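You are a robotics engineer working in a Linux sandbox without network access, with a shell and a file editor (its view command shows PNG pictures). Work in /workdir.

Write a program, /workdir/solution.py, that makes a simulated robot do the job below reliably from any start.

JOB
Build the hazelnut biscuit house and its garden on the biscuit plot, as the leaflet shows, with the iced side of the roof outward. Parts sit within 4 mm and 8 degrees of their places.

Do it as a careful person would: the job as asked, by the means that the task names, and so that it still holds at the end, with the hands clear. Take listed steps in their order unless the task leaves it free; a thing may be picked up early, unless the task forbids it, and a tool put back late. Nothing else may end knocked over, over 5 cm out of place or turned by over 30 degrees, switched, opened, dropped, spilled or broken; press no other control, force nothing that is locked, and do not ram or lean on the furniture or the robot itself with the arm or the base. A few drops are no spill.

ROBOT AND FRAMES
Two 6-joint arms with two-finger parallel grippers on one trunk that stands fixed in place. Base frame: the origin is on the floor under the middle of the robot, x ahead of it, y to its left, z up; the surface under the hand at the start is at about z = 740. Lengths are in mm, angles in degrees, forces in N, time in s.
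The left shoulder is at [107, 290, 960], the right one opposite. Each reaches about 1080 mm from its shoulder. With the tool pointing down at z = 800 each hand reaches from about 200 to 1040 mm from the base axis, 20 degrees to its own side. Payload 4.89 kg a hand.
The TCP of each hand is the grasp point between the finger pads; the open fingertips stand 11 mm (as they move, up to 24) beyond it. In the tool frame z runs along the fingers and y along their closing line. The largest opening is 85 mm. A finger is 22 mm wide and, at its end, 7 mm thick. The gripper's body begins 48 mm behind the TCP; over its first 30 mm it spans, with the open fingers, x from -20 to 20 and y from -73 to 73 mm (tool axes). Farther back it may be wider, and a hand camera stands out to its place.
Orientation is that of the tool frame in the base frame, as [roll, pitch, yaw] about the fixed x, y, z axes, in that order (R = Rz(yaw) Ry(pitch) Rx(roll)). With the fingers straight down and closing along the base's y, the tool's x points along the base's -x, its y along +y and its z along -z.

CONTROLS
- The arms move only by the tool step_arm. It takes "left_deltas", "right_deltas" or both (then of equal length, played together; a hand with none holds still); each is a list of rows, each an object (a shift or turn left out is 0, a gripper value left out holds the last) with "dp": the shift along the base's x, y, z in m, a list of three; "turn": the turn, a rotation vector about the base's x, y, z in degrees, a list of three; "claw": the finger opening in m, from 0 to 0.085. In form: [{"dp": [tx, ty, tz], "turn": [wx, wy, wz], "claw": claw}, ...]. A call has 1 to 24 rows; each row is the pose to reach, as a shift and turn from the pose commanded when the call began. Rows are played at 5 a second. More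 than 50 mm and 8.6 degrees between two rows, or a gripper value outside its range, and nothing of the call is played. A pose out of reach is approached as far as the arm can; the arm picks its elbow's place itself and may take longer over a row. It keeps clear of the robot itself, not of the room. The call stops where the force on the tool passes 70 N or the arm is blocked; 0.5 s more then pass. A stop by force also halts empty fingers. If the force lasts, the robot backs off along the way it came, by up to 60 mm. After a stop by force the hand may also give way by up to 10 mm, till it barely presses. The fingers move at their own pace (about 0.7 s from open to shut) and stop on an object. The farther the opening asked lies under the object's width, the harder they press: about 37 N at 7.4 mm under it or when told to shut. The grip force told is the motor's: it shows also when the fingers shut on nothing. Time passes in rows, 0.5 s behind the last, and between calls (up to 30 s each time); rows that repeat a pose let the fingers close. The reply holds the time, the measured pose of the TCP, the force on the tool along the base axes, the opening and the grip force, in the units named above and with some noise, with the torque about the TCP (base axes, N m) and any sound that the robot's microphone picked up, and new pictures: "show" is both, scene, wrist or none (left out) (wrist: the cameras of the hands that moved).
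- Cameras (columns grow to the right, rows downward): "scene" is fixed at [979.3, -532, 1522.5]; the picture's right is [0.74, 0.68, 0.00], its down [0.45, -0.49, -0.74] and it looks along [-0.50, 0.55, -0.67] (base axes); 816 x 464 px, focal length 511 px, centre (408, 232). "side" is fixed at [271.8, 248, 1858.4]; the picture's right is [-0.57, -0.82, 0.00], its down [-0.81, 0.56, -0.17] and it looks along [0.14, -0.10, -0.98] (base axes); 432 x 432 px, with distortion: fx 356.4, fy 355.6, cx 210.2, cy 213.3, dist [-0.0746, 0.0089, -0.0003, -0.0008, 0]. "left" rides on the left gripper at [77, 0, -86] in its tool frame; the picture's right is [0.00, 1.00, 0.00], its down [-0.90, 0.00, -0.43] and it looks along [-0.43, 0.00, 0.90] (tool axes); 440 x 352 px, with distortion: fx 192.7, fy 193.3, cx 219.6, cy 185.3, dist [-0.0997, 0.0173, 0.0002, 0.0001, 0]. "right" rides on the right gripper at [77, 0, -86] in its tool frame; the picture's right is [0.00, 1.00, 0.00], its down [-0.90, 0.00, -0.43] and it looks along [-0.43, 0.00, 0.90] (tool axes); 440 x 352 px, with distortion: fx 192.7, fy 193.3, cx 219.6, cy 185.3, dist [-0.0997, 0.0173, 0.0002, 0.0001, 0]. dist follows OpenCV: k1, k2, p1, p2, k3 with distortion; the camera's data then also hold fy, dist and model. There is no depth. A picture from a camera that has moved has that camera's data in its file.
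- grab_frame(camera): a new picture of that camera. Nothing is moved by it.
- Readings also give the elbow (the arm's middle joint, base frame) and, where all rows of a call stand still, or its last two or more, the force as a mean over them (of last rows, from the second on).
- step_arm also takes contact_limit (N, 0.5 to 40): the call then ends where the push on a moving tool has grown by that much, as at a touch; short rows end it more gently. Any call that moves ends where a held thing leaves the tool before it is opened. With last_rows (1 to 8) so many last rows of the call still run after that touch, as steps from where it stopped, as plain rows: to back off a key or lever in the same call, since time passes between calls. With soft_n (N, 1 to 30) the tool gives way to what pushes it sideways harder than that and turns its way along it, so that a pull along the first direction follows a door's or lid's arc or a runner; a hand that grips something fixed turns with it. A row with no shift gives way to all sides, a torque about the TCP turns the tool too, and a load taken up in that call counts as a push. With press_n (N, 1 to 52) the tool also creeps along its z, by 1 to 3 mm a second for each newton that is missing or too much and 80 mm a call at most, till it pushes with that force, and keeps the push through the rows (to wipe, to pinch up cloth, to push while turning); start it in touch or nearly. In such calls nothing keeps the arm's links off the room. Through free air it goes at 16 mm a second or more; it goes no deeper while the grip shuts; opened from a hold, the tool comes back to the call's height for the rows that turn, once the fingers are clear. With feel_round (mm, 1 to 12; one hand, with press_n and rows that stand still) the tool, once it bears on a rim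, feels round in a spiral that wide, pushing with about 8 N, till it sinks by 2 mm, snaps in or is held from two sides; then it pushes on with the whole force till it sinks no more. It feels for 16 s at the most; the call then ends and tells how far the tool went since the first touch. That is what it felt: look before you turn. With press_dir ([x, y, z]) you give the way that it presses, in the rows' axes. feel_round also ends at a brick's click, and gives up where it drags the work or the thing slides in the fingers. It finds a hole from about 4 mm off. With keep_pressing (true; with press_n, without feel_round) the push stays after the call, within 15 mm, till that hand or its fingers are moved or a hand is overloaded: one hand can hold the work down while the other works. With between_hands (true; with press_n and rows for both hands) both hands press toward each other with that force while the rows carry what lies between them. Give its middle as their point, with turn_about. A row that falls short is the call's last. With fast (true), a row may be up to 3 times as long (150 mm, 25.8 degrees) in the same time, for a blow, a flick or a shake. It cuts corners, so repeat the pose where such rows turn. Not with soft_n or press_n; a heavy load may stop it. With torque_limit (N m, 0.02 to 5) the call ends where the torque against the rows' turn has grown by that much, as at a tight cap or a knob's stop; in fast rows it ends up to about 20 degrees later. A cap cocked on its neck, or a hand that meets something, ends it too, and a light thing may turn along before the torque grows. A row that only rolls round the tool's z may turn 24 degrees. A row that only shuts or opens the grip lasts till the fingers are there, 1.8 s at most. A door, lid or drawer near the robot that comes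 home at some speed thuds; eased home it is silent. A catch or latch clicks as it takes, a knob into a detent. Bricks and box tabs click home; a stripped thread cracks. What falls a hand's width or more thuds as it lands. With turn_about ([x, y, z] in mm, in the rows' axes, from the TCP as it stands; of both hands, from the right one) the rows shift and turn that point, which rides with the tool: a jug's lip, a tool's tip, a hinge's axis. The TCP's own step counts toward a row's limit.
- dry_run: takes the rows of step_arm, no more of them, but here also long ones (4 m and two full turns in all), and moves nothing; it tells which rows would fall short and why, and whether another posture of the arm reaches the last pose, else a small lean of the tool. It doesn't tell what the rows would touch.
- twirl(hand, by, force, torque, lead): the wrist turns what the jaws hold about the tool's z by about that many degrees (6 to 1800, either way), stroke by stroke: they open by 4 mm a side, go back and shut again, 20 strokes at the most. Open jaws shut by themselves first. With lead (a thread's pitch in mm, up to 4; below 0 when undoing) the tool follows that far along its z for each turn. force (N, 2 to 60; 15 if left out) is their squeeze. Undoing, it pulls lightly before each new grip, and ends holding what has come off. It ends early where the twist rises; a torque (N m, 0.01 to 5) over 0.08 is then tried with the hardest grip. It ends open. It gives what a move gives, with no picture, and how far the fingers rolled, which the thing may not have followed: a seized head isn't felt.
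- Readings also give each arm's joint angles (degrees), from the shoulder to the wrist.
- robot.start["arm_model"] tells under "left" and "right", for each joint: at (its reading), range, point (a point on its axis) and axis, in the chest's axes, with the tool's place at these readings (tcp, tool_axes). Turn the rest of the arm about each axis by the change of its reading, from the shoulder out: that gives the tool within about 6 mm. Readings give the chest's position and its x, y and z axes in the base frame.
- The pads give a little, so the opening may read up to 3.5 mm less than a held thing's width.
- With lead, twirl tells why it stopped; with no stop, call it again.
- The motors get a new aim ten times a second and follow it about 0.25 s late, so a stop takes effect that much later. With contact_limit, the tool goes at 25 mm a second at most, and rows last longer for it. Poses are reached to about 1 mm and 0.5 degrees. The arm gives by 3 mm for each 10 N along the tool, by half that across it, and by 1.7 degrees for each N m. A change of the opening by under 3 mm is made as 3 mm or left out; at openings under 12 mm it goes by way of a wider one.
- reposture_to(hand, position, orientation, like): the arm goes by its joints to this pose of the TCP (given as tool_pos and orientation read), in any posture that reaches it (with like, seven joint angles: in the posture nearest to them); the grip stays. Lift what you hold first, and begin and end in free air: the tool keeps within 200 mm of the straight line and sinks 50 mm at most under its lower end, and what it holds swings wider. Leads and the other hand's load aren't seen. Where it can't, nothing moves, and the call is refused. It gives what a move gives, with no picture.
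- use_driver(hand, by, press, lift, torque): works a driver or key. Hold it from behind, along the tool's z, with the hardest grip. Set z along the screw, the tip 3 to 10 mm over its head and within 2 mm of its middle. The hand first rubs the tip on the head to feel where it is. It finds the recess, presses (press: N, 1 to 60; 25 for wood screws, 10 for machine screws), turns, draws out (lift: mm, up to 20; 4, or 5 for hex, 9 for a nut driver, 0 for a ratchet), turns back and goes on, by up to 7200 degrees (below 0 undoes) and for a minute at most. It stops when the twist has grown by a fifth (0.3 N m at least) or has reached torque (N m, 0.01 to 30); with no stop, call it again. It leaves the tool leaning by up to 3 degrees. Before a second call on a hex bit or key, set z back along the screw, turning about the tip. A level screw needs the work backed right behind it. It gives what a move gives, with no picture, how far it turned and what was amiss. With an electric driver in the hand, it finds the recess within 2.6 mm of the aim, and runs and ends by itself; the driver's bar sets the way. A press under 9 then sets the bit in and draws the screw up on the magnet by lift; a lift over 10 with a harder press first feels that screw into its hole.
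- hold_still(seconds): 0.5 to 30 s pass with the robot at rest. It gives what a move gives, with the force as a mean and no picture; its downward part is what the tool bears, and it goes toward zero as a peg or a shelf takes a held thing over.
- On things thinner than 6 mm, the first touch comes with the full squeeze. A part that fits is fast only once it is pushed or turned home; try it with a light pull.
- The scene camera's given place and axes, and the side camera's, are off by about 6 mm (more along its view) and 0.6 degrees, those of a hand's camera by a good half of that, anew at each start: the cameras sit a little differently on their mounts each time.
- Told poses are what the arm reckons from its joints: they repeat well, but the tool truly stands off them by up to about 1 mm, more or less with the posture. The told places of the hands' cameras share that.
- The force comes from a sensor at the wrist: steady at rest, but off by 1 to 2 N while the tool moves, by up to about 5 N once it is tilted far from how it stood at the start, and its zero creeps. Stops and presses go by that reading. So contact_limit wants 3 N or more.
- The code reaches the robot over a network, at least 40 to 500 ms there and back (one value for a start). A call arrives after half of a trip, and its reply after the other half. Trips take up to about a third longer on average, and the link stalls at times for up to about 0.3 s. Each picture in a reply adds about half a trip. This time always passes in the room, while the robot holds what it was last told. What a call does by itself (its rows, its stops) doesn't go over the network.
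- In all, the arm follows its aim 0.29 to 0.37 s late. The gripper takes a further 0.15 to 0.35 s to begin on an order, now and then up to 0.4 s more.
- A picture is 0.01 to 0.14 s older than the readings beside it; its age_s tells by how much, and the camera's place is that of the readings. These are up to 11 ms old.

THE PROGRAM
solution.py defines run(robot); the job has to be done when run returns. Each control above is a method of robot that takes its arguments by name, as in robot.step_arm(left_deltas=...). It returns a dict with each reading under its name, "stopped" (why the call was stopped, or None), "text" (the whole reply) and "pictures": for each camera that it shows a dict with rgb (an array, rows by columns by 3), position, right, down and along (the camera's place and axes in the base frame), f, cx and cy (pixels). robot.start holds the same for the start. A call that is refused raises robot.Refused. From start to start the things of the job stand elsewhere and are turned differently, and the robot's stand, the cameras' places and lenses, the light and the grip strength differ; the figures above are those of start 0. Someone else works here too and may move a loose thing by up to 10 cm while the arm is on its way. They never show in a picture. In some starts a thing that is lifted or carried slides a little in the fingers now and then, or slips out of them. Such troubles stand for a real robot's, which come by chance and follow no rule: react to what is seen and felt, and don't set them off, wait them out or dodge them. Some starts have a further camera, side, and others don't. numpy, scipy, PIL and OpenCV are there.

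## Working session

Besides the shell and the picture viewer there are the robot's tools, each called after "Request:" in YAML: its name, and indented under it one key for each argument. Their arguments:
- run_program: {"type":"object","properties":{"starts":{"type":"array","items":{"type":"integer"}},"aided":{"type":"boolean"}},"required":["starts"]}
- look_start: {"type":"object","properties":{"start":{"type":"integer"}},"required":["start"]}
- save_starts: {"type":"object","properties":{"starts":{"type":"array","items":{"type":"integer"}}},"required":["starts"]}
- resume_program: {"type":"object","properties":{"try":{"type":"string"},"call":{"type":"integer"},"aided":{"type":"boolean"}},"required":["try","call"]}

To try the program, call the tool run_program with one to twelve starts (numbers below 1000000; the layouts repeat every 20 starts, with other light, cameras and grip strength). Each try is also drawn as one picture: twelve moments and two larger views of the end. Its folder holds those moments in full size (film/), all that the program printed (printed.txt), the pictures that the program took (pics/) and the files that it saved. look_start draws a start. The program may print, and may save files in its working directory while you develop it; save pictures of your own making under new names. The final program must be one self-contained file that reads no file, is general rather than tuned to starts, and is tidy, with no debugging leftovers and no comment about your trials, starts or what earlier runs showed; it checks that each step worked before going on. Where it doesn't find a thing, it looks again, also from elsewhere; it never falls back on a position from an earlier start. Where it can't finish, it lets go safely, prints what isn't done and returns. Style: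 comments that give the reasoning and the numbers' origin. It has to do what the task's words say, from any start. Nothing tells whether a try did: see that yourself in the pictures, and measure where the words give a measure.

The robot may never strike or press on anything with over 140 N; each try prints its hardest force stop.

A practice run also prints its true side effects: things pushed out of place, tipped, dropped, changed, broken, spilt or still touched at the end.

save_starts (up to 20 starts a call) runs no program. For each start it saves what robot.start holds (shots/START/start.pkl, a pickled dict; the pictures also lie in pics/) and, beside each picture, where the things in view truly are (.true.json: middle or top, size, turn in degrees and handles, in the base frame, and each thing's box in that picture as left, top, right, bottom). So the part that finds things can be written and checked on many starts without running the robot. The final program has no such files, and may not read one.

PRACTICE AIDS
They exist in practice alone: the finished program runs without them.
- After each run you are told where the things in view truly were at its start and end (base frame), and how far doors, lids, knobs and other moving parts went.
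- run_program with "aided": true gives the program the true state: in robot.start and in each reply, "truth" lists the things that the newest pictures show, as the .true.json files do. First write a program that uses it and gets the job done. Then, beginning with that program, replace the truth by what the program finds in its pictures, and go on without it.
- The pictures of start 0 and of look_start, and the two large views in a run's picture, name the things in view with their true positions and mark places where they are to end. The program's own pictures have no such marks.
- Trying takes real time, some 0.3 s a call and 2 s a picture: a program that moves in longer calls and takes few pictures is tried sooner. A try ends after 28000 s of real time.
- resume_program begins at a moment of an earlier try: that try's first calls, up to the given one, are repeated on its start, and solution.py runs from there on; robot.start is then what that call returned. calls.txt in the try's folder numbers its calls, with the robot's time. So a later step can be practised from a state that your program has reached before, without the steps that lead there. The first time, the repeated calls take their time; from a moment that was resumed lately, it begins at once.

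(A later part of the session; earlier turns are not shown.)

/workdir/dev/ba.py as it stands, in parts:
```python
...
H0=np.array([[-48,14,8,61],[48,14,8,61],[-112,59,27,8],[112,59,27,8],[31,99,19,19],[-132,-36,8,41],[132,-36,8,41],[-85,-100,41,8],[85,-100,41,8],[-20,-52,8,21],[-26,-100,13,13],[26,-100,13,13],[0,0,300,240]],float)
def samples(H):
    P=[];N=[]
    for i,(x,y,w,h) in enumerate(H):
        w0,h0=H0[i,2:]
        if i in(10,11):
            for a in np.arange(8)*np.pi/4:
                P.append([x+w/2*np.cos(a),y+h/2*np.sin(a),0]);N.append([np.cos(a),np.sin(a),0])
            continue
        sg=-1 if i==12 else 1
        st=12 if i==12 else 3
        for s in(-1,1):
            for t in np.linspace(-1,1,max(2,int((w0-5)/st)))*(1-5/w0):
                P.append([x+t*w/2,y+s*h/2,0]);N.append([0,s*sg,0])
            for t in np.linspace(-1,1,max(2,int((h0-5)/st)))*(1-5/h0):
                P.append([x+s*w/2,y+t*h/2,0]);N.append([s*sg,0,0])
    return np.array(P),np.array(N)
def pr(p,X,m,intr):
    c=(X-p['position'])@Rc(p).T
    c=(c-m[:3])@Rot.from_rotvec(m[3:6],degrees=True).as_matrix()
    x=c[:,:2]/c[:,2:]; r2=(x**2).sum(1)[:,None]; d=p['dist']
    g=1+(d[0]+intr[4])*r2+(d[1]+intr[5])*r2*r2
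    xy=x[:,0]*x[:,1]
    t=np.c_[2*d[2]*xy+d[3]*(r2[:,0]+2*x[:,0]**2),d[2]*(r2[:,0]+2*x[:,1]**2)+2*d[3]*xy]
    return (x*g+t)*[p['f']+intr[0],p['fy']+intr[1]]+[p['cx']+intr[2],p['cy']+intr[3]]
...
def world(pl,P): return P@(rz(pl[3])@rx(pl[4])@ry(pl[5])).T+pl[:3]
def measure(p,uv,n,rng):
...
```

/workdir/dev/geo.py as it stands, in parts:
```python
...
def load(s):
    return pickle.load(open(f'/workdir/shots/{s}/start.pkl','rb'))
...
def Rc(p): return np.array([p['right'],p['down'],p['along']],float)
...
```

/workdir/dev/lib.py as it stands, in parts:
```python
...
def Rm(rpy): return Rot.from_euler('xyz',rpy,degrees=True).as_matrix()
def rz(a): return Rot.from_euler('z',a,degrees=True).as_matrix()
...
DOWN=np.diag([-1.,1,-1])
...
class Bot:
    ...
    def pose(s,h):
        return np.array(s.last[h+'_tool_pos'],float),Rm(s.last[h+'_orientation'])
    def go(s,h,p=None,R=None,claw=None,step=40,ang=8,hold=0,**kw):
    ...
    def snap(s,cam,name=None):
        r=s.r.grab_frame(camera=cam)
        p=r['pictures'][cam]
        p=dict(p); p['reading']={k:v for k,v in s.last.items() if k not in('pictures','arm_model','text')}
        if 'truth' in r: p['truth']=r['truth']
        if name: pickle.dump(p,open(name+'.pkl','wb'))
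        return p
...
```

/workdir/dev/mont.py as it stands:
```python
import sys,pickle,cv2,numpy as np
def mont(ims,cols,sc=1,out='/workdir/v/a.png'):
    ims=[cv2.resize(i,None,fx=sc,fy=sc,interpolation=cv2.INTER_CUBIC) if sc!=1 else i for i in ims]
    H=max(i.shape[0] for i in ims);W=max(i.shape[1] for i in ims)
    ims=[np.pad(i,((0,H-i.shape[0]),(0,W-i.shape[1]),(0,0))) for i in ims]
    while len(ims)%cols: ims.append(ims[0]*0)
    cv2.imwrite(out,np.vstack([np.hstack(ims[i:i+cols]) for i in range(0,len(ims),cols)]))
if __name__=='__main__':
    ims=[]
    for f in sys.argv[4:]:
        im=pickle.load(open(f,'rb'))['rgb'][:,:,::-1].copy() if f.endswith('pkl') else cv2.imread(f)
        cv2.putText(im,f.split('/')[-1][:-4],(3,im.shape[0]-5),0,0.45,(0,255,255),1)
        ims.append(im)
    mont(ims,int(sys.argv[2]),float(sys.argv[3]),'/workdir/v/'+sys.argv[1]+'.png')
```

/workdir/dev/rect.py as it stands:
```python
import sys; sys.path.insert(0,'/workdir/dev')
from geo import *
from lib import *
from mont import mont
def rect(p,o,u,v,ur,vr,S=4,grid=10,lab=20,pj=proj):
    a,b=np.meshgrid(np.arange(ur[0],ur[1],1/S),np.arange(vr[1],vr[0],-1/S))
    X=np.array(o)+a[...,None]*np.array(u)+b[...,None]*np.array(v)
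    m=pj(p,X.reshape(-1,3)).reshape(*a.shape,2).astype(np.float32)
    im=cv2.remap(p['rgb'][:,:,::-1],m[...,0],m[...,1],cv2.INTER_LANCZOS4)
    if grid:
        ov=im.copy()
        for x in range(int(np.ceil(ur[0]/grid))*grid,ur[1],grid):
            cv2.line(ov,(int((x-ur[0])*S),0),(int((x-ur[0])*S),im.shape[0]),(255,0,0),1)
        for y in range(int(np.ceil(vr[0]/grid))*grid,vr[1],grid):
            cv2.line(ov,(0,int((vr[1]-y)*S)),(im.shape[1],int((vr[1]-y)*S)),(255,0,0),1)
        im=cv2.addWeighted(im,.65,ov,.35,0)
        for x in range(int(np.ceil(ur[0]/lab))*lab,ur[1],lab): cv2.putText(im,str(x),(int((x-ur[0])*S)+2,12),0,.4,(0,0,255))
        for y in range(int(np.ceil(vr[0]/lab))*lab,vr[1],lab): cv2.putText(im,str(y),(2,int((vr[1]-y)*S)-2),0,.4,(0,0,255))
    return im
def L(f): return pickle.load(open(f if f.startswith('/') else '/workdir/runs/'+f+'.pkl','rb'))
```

Request:
run_program:
  starts: [1]
  aided: true

```text
start 1: the program ran to its end; ended at 436 s after 276 calls; force stops 0; side effects: house chimney broken; house ridge broken; picture: runs/004_start1/film.png
truly, at the start (base frame, mm): biscuit plot middle [471.0, 86.0, 750.0], turned -96.0 degrees; biscuit wall middle [328.0, -214.0, 785.0], turned -96.0 degrees; window gable middle [582.0, -240.0, 808.0], turned -96.0 degrees; roof panel middle [480.0, -230.0, 796.0], turned 61.0 degrees; fir tree foot middle [525.0, 435.0, 775.0], turned -90.0 degrees; fir tree crown middle [576.0, 435.0, 786.0], turned -90.0 degrees; gate post middle [372.0, 465.0, 776.0], turned -90.0 degrees; biscuit wall middle [379.0, -219.0, 785.0], turned -96.0 degrees; doorway gable middle [531.0, -235.0, 808.0], turned -96.0 degrees; roof panel middle [430.0, -225.0, 796.0], turned 61.0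 degrees; fir tree foot middle [525.0, 335.0, 775.0], turned -90.0 degrees; fir tree crown middle [576.0, 335.0, 786.0], turned -90.0 degrees; gate post middle [321.0, 465.0, 776.0], turned -90.0 degrees; biscuit fence middle [474.0, 435.0, 768.0], turned -90.0 degrees; biscuit fence middle [474.0, 335.0, 768.0], turned -90.0 degrees; biscuit fence middle [423.0, 435.0, 768.0], turned -90.0 degrees
truly, at the end (base frame, mm): biscuit plot middle [471.0, 86.0, 750.0], turned -96.0 degrees; biscuit wall middle [329.0, -214.0, 785.0], turned -96.0 degrees; window gable middle [594.0, -243.0, 807.0], turned -96.0 degrees; roof panel middle [480.0, -230.0, 796.0], turned 59.0 degrees; fir tree foot middle [525.0, 436.0, 775.0], turned -90.0 degrees; fir tree crown middle [576.0, 434.0, 786.0], turned -90.0 degrees; gate post middle [372.0, 465.0, 776.0], turned -90.0 degrees; biscuit wall middle [379.0, -219.0, 785.0], turned -96.0 degrees; doorway gable middle [531.0, -235.0, 808.0], turned -95.0 degrees; roof panel middle [430.0, -224.0, 796.0], turned 59.0 degrees; fir tree foot middle [525.0, 335.0, 775.0], turned -90.0 degrees; fir tree crown middle [576.0, 335.0, 786.0], turned -90.0 degrees; gate post middle [322.0, 465.0, 776.0], turned -90.0 degrees; biscuit fence middle [474.0, 435.0, 768.0], turned -90.0 degrees; biscuit fence middle [474.0, 335.0, 768.0], turned -90.0 degrees; biscuit fence middle [424.0, 435.0, 768.0], turned -90.0 degrees
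] stopped in row 5 (right hand): the force on the tool changed by as much as was asked; the commanded pose now lies on the row's line, as far along as the tool got
roof down [429.7, -225.8, 844.5] [ 429.6 -224.8  845. ] None
grip 4.8 31.7 [-0.2, 0.2, 0.8] [-0.02, -0.01, 0.02] [429.7, -225.6, 844.8]
up 4.8 32.6 [-0.4, 0.8, -1.3]
back [429.8, -225.0, 845.3] [ 429.7 -225.6  844.8] None
chim down [541.8, -338.5, 870.6] [ 541.4 -338.4  870. ] None
grip 11.6 34.7 [0.3, 0.4, 0.7] [-0.04, 0.01, 0.0] [541.8, -338.5, 870.7]
up 11.2 34.4 [-0.2, 0.3, -0.9]
back [541.4, -339.1, 870.8] [ 541.8 -338.5  870.7] None
fence down [423.2, 434.7, 793.8] [423. 435. 794.] None
grip 5.1 33.0 [0.1, -0.3, -0.1] [0.06, 0.02, 0.04] [423.2, 434.7, 793.8]
up 5.1 33.0 [0.5, 0.2, -0.5]
back [423.9, 434.7, 794.3] [423.2 434.7 793.8] None
foot down [525.1, 435.1, 802.4] [525. 435. 802.] None
grip 5.1 32.6 [0.2, 0.1, 0.1] [0.01, 0.03, 0.01] [525.0, 435.1, 802.4]
up 5.1 32.7 [0.0, -0.4, 0.0]
stopped stopped in row 6 (left hand): the force on the tool changed by as much as was asked; the commanded pose now lies on the row's line, as far along as the tool got
back [524.8, 435.2, 807.1] [525.  435.1 802.4] stopped in row 6 (left hand): the force on the tool changed by as much as was asked; the commanded pose now lies on the row's line, as far along as the tool got
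crown down [575.4, 435.1, 818.2] [576. 435. 818.] None
grip 5.5 33.6 [0.0, 0.3, 0.4] [-0.03, 0.01, 0.02] [575.5, 435.1, 818.5]
up 5.5 33.7 [0.1, 0.0, -0.2]
back [575.4, 434.4, 818.8] [575.5 435.1 818.5] None
door down [372.8, 352.7, 801.9] [372. 353. 802.] None
grip 5.1 32.7 [0.6, 0.0, -0.8] [0.04, 0.09, 0.03] [372.8, 352.7, 801.9]
up 5.1 33.3 [0.5, 0.3, -0.3]
back [372.5, 352.9, 802.3] [372.8 352.7 801.9] None
post down [321.4, 465.5, 803.8] [321. 465. 804.] None
grip 9.1 34.9 [0.3, 0.5, -0.1] [-0.05, 0.05, 0.02] [321.4, 465.5, 803.8]
up 9.1 35.6 [0.2, -0.2, 0.3]
back [321.7, 465.5, 804.2] [321.4 465.5 803.8] None
roll down [320.9, 353.0, 783.7] [321. 353. 784.] None
grip 4.4 31.5 [0.2, 0.0, 0.0] [0.01, 0.03, 0.01] [320.9, 353.0, 783.6]
up 4.4 31.3 [0.3, 0.4, 0.1]
stopped stopped in row 6 (left hand): the force on the tool changed by as much as was asked; the commanded pose now lies on the row's line, as far along as the tool got
back [320.6, 353.2, 784.0] [320.9 353.  783.6] stopped in row 6 (left hand): the force on the tool changed by as much as was asked; the commanded pose now lies on the row's line, as far along as the tool got
```

```bash
cd /workdir/runs/004_start1; head -22 printed.txt | cut -c1-200; python3 ../../dev/mont.py a 4 1 {wall,gd,gw,roof,chim,fence,foot,crown,door,post,roll}_show1.pkl;  python3 ../../dev/mont.py b 4 1 {wall,gd,gw,roof,chim,fence,foot,crown,door,post,roll}_up.pkl
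```

```text
wall down [328.6, -215.1, 821.9] [ 328.1 -214.6  822. ] None
grip 5.1 33.1 [0.2, 0.9, 1.0] [-0.12, 0.05, 0.01] [328.6, -215.1, 821.9]
up 5.1 32.0 [0.2, 0.6, -0.7]
back [328.7, -215.1, 822.1] [ 328.6 -215.1  821.9] None
gd down [531.0, -234.8, 865.8] [ 531.1 -234.9  866. ] None
grip 4.8 33.2 [-0.7, 0.5, 0.6] [-0.06, -0.07, 0.02] [530.8, -234.8, 865.7]
up 4.8 32.4 [0.1, 0.7, -0.5]
stopped stopped in row 6 (right hand): the force on the tool changed by as much as was asked; the commanded pose now lies on the row's line, as far along as the tool got
back [531.0, -234.7, 869.0] [ 530.8 -234.8  865.7] stopped in row 6 (right hand): the force on the tool changed by as much as was asked; the commanded pose now lies on the row's line, as far along as 
gw down [581.5, -240.8, 865.9] [ 581.9 -240.   866. ] None
grip 5.5 33.3 [-0.3, 0.4, 0.5] [-0.03, 0.0, 0.01] [581.5, -240.8, 865.7]
up 5.1 33.7 [-0.1, 0.8, -0.5]
stopped stopped in row 5 (right hand): the force on the tool changed by as much as was asked; the commanded pose now lies on the row's line, as far along as the tool got
back [581.7, -240.1, 870.9] [ 581.5 -240.8  865.7] stopped in row 5 (right hand): the force on the tool changed by as much as was asked; the commanded pose now lies on the row's line, as far along as 
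roof down [429.7, -225.8, 844.5] [ 429.6 -224.8  845. ] None
grip 4.8 31.7 [-0.2, 0.2, 0.8] [-0.02, -0.01, 0.02] [429.7, -225.6, 844.8]
up 4.8 32.6 [-0.4, 0.8, -1.3]
back [429.8, -225.0, 845.3] [ 429.7 -225.6  844.8] None
chim down [541.8, -338.5, 870.6] [ 541.4 -338.4  870. ] None
grip 11.6 34.7 [0.3, 0.4, 0.7] [-0.04, 0.01, 0.0] [541.8, -338.5, 870.7]
up 11.2 34.4 [-0.2, 0.3, -0.9]
back [541.4, -339.1, 870.8] [ 541.8 -338.5  870.7] None
```

View /workdir/v/a.png

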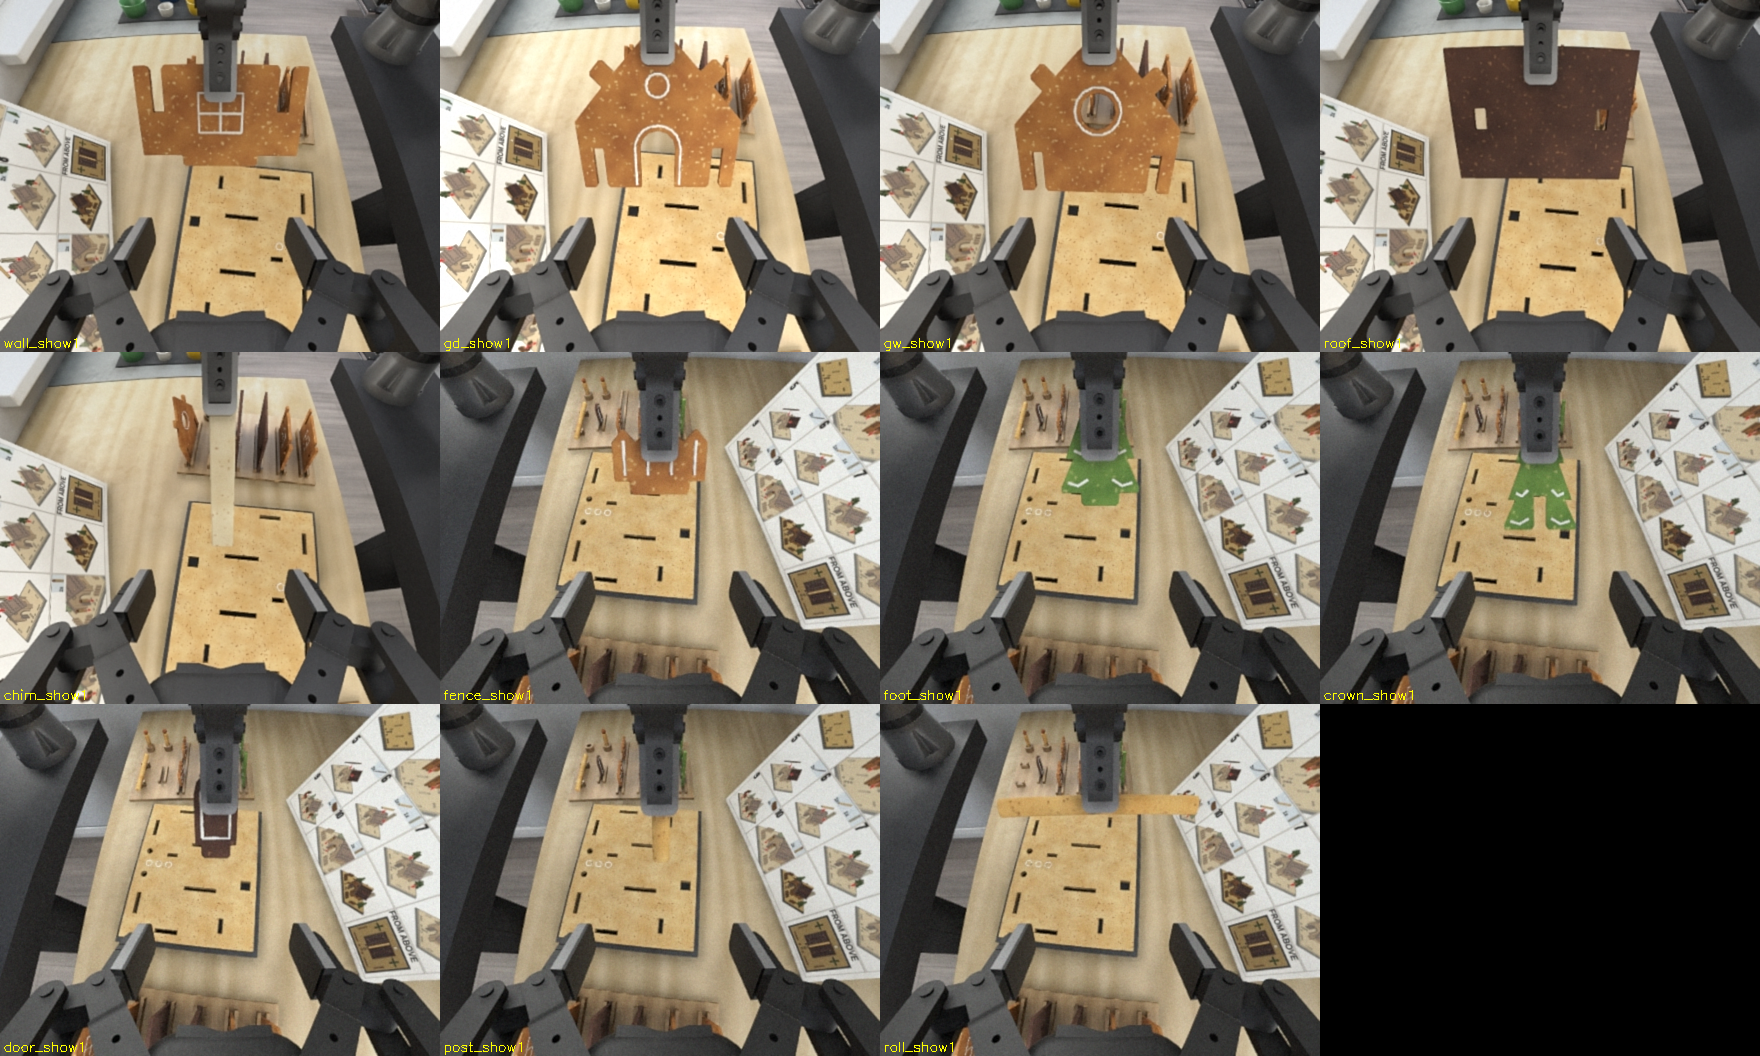

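View /workdir/v/b.png

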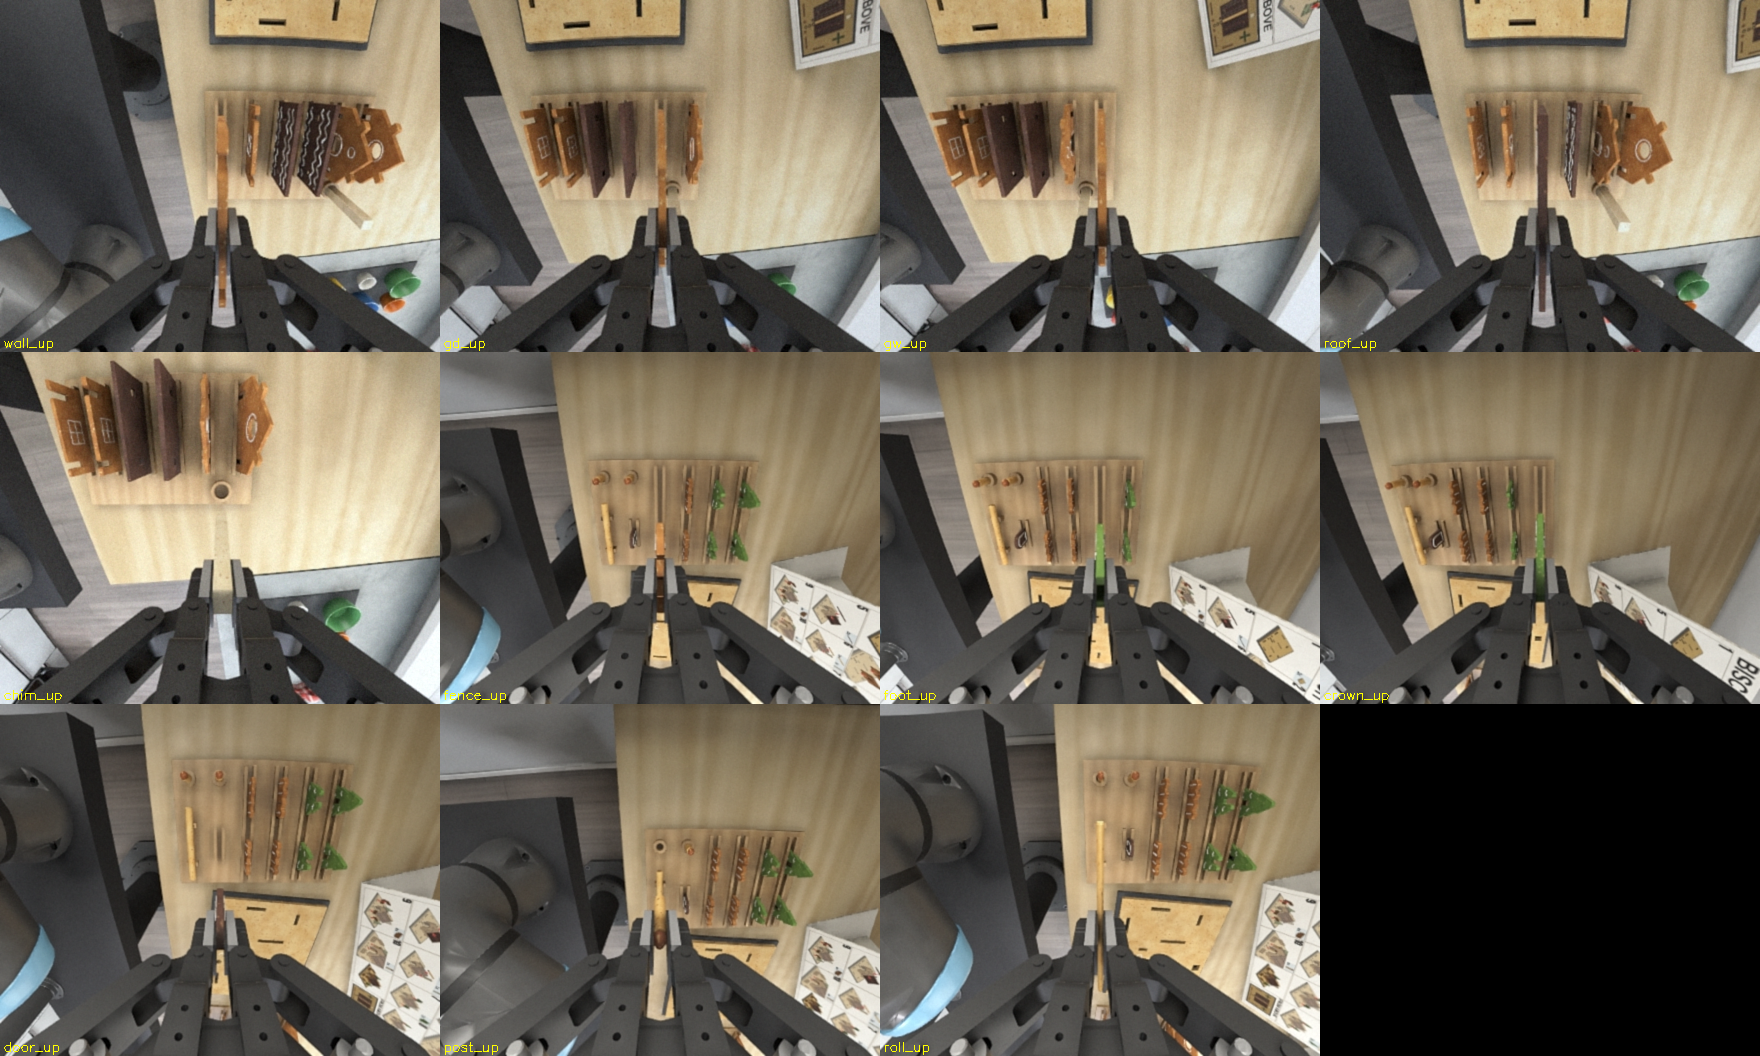

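```bash
cd /workdir; cat > dev/cal.py <<'E'
import sys; sys.path.insert(0,'/workdir/dev')
from rect import *
from scipy.optimize import least_squares
src=open('/workdir/dev/ba.py').read()
H0=np.array([[-48,15,8,61],[48,15,8,61],[-112,60,27,8],[112,60,27,8],[32,100,19,19],[-132,-35,8,41],[132,-35,8,41],[-85,-100,41,8],[85,-100,41,8],[-20,-51,8,21],[-26,-100,13,13],[26,-100,13,13],[0,0,300,240]],float)
from scipy.ndimage import map_coordinates
exec(src[src.index('def samples'):src.index('q=np.r_')])
np.set_printoptions(precision=2,suppress=True,linewidth=150)
def calib(views,pl0,freeI=False,verbose=True):
    P,N=samples(H0)
    q=np.r_[np.zeros(6),pl0,0,0,np.zeros(6)]
    for rng in (8,4,2,2):
        m,pl,intr=q[:6],q[6:12],q[12:];obs=[]
        for p in views:
            uv=pr(p,world(pl,P),m,intr); n=pr(p,world(pl,P+N*.5),m,intr)-uv
            t=pr(p,world(pl,P+np.cross(N,[0,0,.5])),m,intr)-uv; t/=np.linalg.norm(t,axis=1)[:,None]
            n-=t*(n*t).sum(1)[:,None]; n/=np.linalg.norm(n,axis=1)[:,None]
            e,ok=measure(p,uv,n,rng); obs.append((e,n,ok))
        free=np.ones(18,bool);free[10:12]=rng==2;free[12:]=freeI and rng==2
        def res(x,split=False):
            qq=q.copy();qq[free]=x;W=world(qq[6:12],P)
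            r=[((pr(p,W[ok],qq[:6],qq[12:])-e[ok])*n[ok]).sum(1) for p,(e,n,ok) in zip(views,obs)]
            return r if split else np.concatenate(r)
        s=least_squares(res,q[free],loss='soft_l1',f_scale=.3,x_scale='jac',max_nfev=15);q[free]=s.x
    if verbose: print('m',q[:6],'pl',q[6:12],'intr',q[12:],np.array([np.median(abs(r))*1.48 for r in res(s.x,1)]))
    return q
def fix(p,m):
    p=dict(p);R=Rc(p);p['position']=np.array(p['position'])+m[:3]@R
    p['right'],p['down'],p['along']=Rot.from_rotvec(m[3:6],degrees=True).as_matrix().T@R
    return p
if __name__=='__main__':
    M={}
    for h in('right','left'):
        vs=[L(f'004_start1/cal_{h}_{k}') for k in range(7)]
        M[h]=calib(vs,[471,85,760,-95.6])[:6]; calib(vs,[471,85,760,-95.6],True)
    pickle.dump(M,open('dev/m1.pkl','wb'))
E
python3 dev/cal.py
python3 - <<'E'
import sys; sys.path.insert(0,'/workdir/dev')
from cal import *
M=pickle.load(open('dev/m1.pkl','rb'))
def show(name,k,ur,vr,S):
    h='right' if name in('wall','gd','gw','roof','chim') else 'left'; o='left' if h=='right' else 'right'
    p=fix(L(f'004_start1/{name}_show{k}'),M[o]); r=p['reading']
    t=np.array(r[h+'_tool_pos']);R=Rm(r[h+'_orientation'])
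    sg=np.sign((p['position']-t)@R[:,1])
    return rect(p,t+R[:,1]*sg*{'chim':7,'post':0,'roll':0}.get(name,3.5),R[:,0],-R[:,2],ur,vr,S=S,lab=10)
mont([show('wall',1,(-72,72),(-85,10),6.4),show('roof',1,(-72,72),(-102,8),6.4),show('gd',1,(-72,72),(-124,4),6.4),show('gw',1,(-72,72),(-124,4),6.4)],2)
mont([show(n,1,(-36,36),(-76,6),8) for n in('fence','foot','crown','door','post')]+[show('chim',1,(-50,50),(-130,6),4.8)],3,out='v/b.png')
mont([show('roll',1,(-76,76),(-40,6),8)],1,out='v/c.png')
E
```

```text
m [-0.88 -0.47  2.44 -0.02 -0.2   0.52] pl [470.85  84.83 760.82 -96.06   0.08  -0.03] intr [0. 0. 0. 0. 0. 0.] [0.2  0.25 0.22 0.21 0.22 0.24 0.22]
m [-1.52 -0.86  2.89  0.25 -0.3   0.51] pl [470.87  84.85 760.91 -96.06   0.09  -0.01] intr [-0.24 -0.34 -0.89 -1.29  0.   -0.  ] [0.19 0.2  0.21 0.2  0.19 0.2  0.21]
m [ 0.02  0.59 -2.14  0.34 -0.03  0.3 ] pl [471.3   86.27 759.83 -95.86  -0.03  -0.06] intr [0. 0. 0. 0. 0. 0.] [0.23 0.23 0.24 0.2  0.22 0.26 0.23]
m [-0.75 -0.02 -1.48  0.64 -0.17  0.31] pl [471.32  86.29 759.95 -95.88  -0.02  -0.04] intr [-0.39 -0.39 -1.09 -1.5   0.   -0.  ] [0.21 0.19 0.23 0.2  0.18 0.19 0.19]
```

View /workdir/v/a.png

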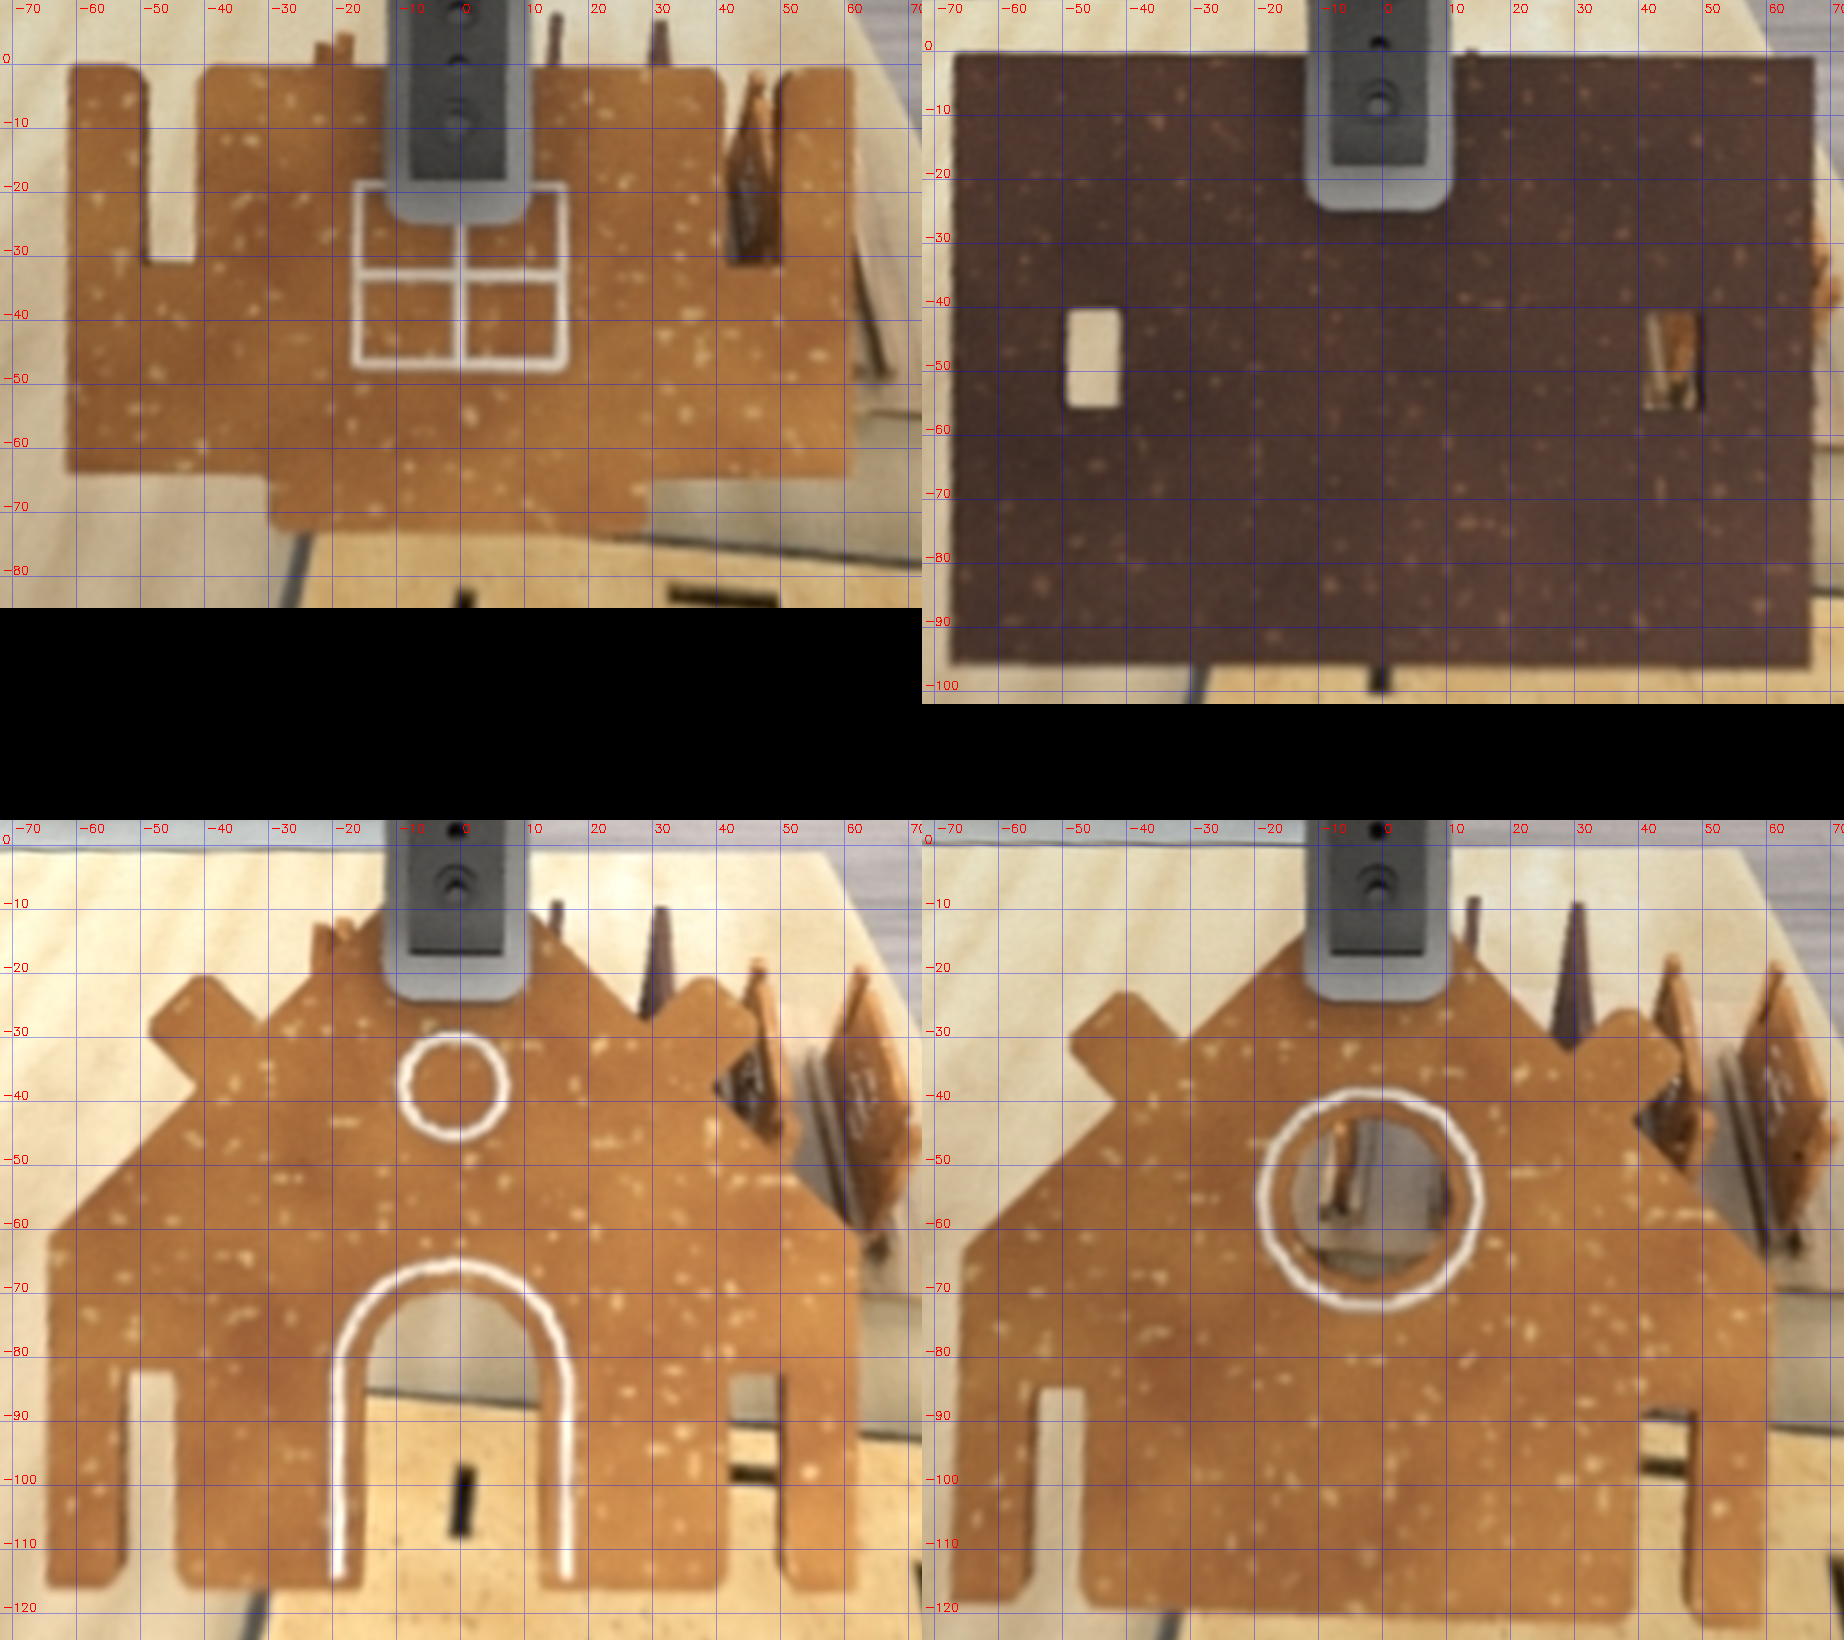

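View /workdir/v/b.png

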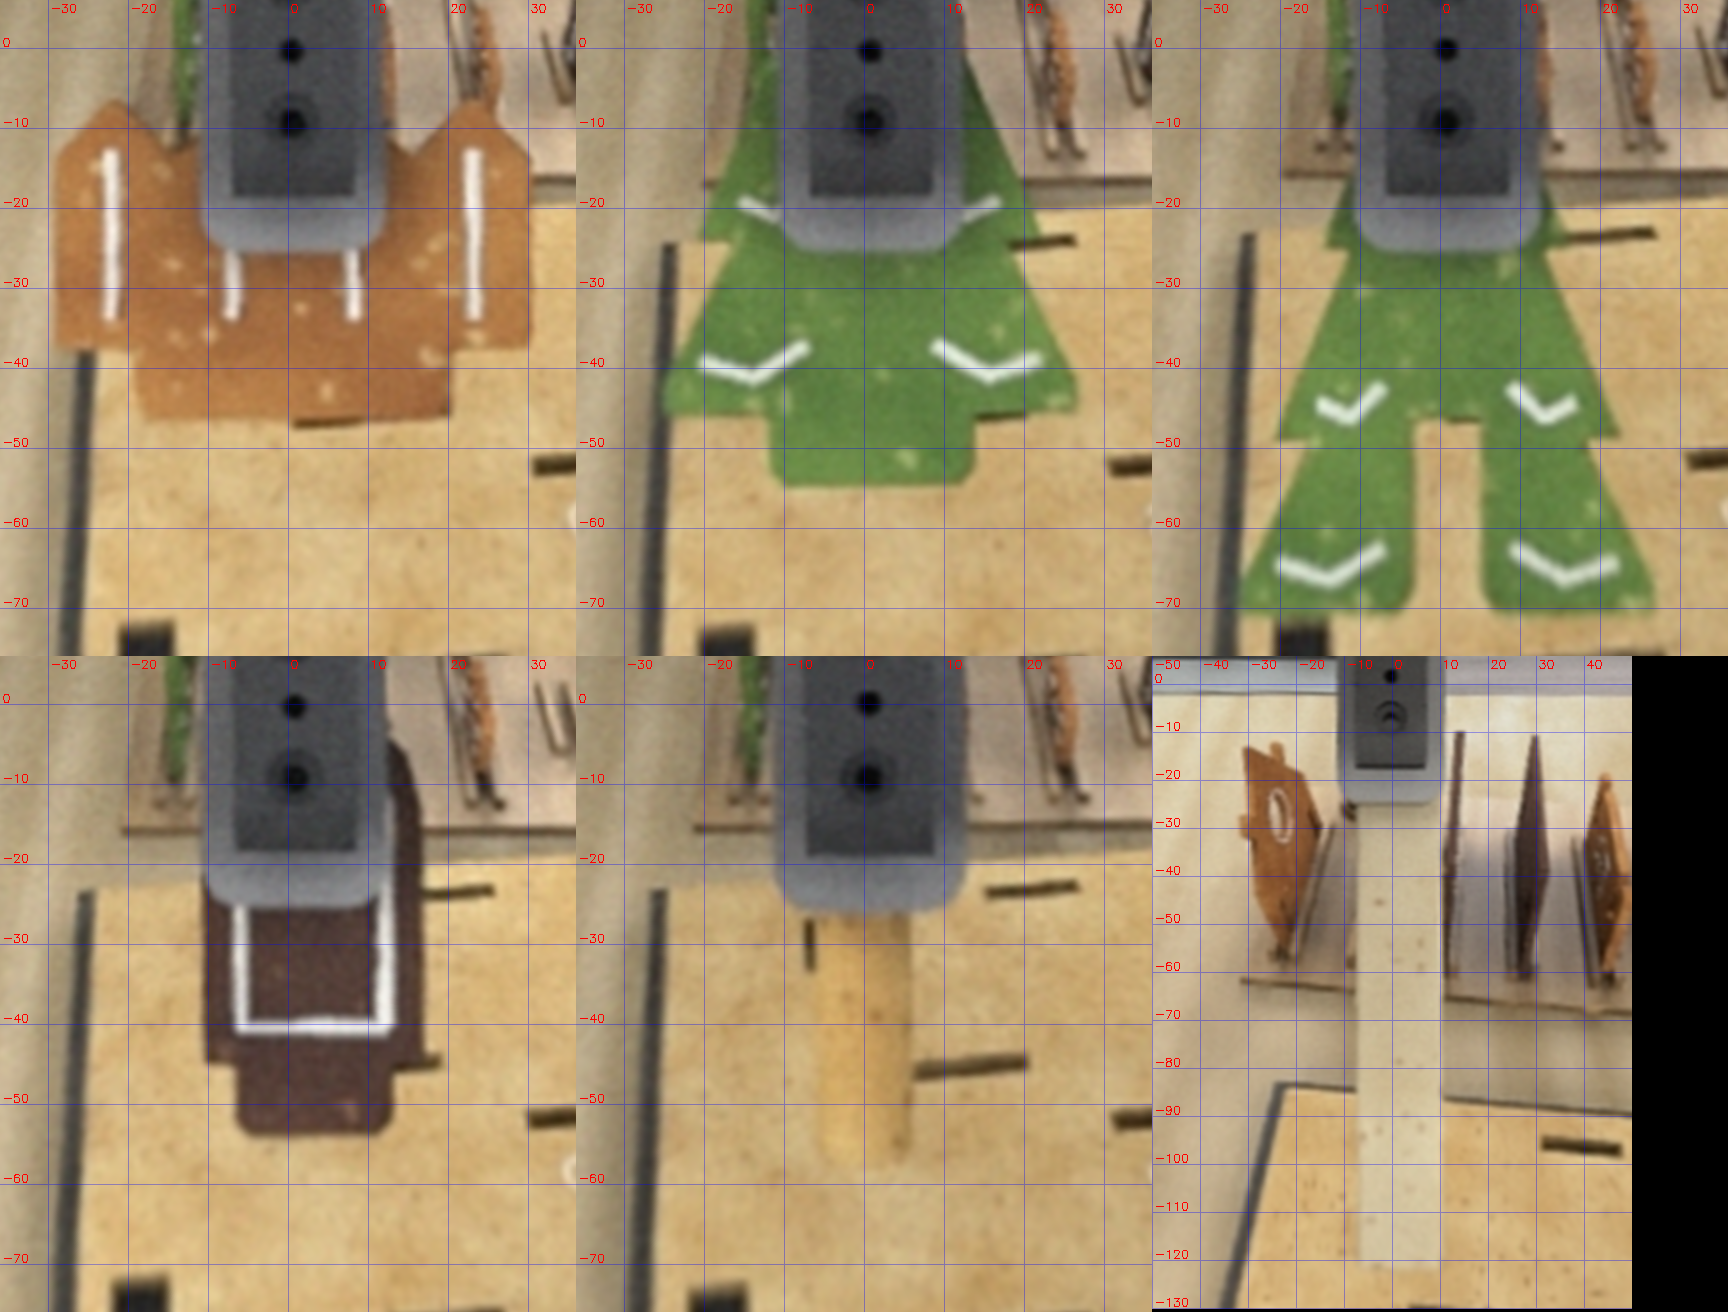

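```bash
cd /workdir; cat > solution.py <<'E'
import sys, os
exec(open('/workdir/dev/lib.py').read())
def run(robot):
    np.set_printoptions(precision=2,suppress=True,linewidth=150)
    b=Bot(robot)
    h='right'
    p0,R0=b.pose(h); cmd=p0.copy()
    def mv(d,n=1,hold=0,**kw):
        nonlocal cmd
        rows=[{'dp':list(np.array(d)*min(i,n)/n/1000)} for i in range(1,n+1+hold)]
        b.last=robot.step_arm(right_deltas=rows,**kw); cmd=cmd+d
        print(d,n,hold,'err',b.pose(h)[0]-cmd,b.last['right_orientation'],b.last['right_force'],b.last['clock'])
    mv([0,0,0]);mv([-60,0,-160],5);mv([0,0,0]);mv([0,0,0],1,4)
    for d in ([.3,0,0],[.3,0,0],[.3,0,0],[-.3,0,0],[-.3,0,0],[0,.3,0],[0,.3,0],[0,-.3,0],[0,-.3,0],[0,0,-3],[0,0,-3],[0,0,3],[0,0,-20],[0,0,20],[0,40,0],[0,0,0],[0,-40,0],[0,0,-20],[0,0,-20]): mv(d)
    mv([0,0,0],1,10)
    b.go(h,[500,-200,1020])
    A=lambda x,y,z: np.array([455,-227.3,z])+rz(-5.7)@[x,y,0]
    B=lambda x,y,z: np.array([448.5,385,z])+[x,y,0]
    for h,name,p,yaw,op,ws in [('right','chim',A(97,-102,870),-5.7,40,[20,19,18.5,18,17.5,17,16.5]),('left','roll',B(-127.5,-32,786),0,30,[14,13,12.5,12,11.5,11,10.5])]:
        R=rz(yaw-90)@DOWN
        b.go(h,[p[0],p[1],1020],R,claw=op)
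        b.go(h,p+[0,0,60],R,hold=2); b.snap(h,name+'_above')
        r=b.go(h,p,R,step=10,contact_limit=6)
        for w in ws:
            r=b.last=robot.step_arm(**{h+'_deltas':[{'claw':w/1000}]*5}); print(name,w,r[h+'_gripper_width'],r[h+'_gripper_force'],r[h+'_force'],r['clock'])
            if w==ws[-1]:
                b.snap(h,name+'_shut')
                r=b.go(h,p+[0,0,40],R,step=10,hold=3);print('lifted',r[h+'_gripper_width'],r[h+'_gripper_force'],r[h+'_force']); b.snap(h,name+'_up')
                b.go(h,p+[0,0,1],R,step=5,contact_limit=4)
            r=b.last=robot.step_arm(**{h+'_deltas':[{'claw':(op-6)/1000}]*3})
        b.go(h,[p[0],p[1],1020],R)
    print(r['text'])
E
```

```text
(no output)
```

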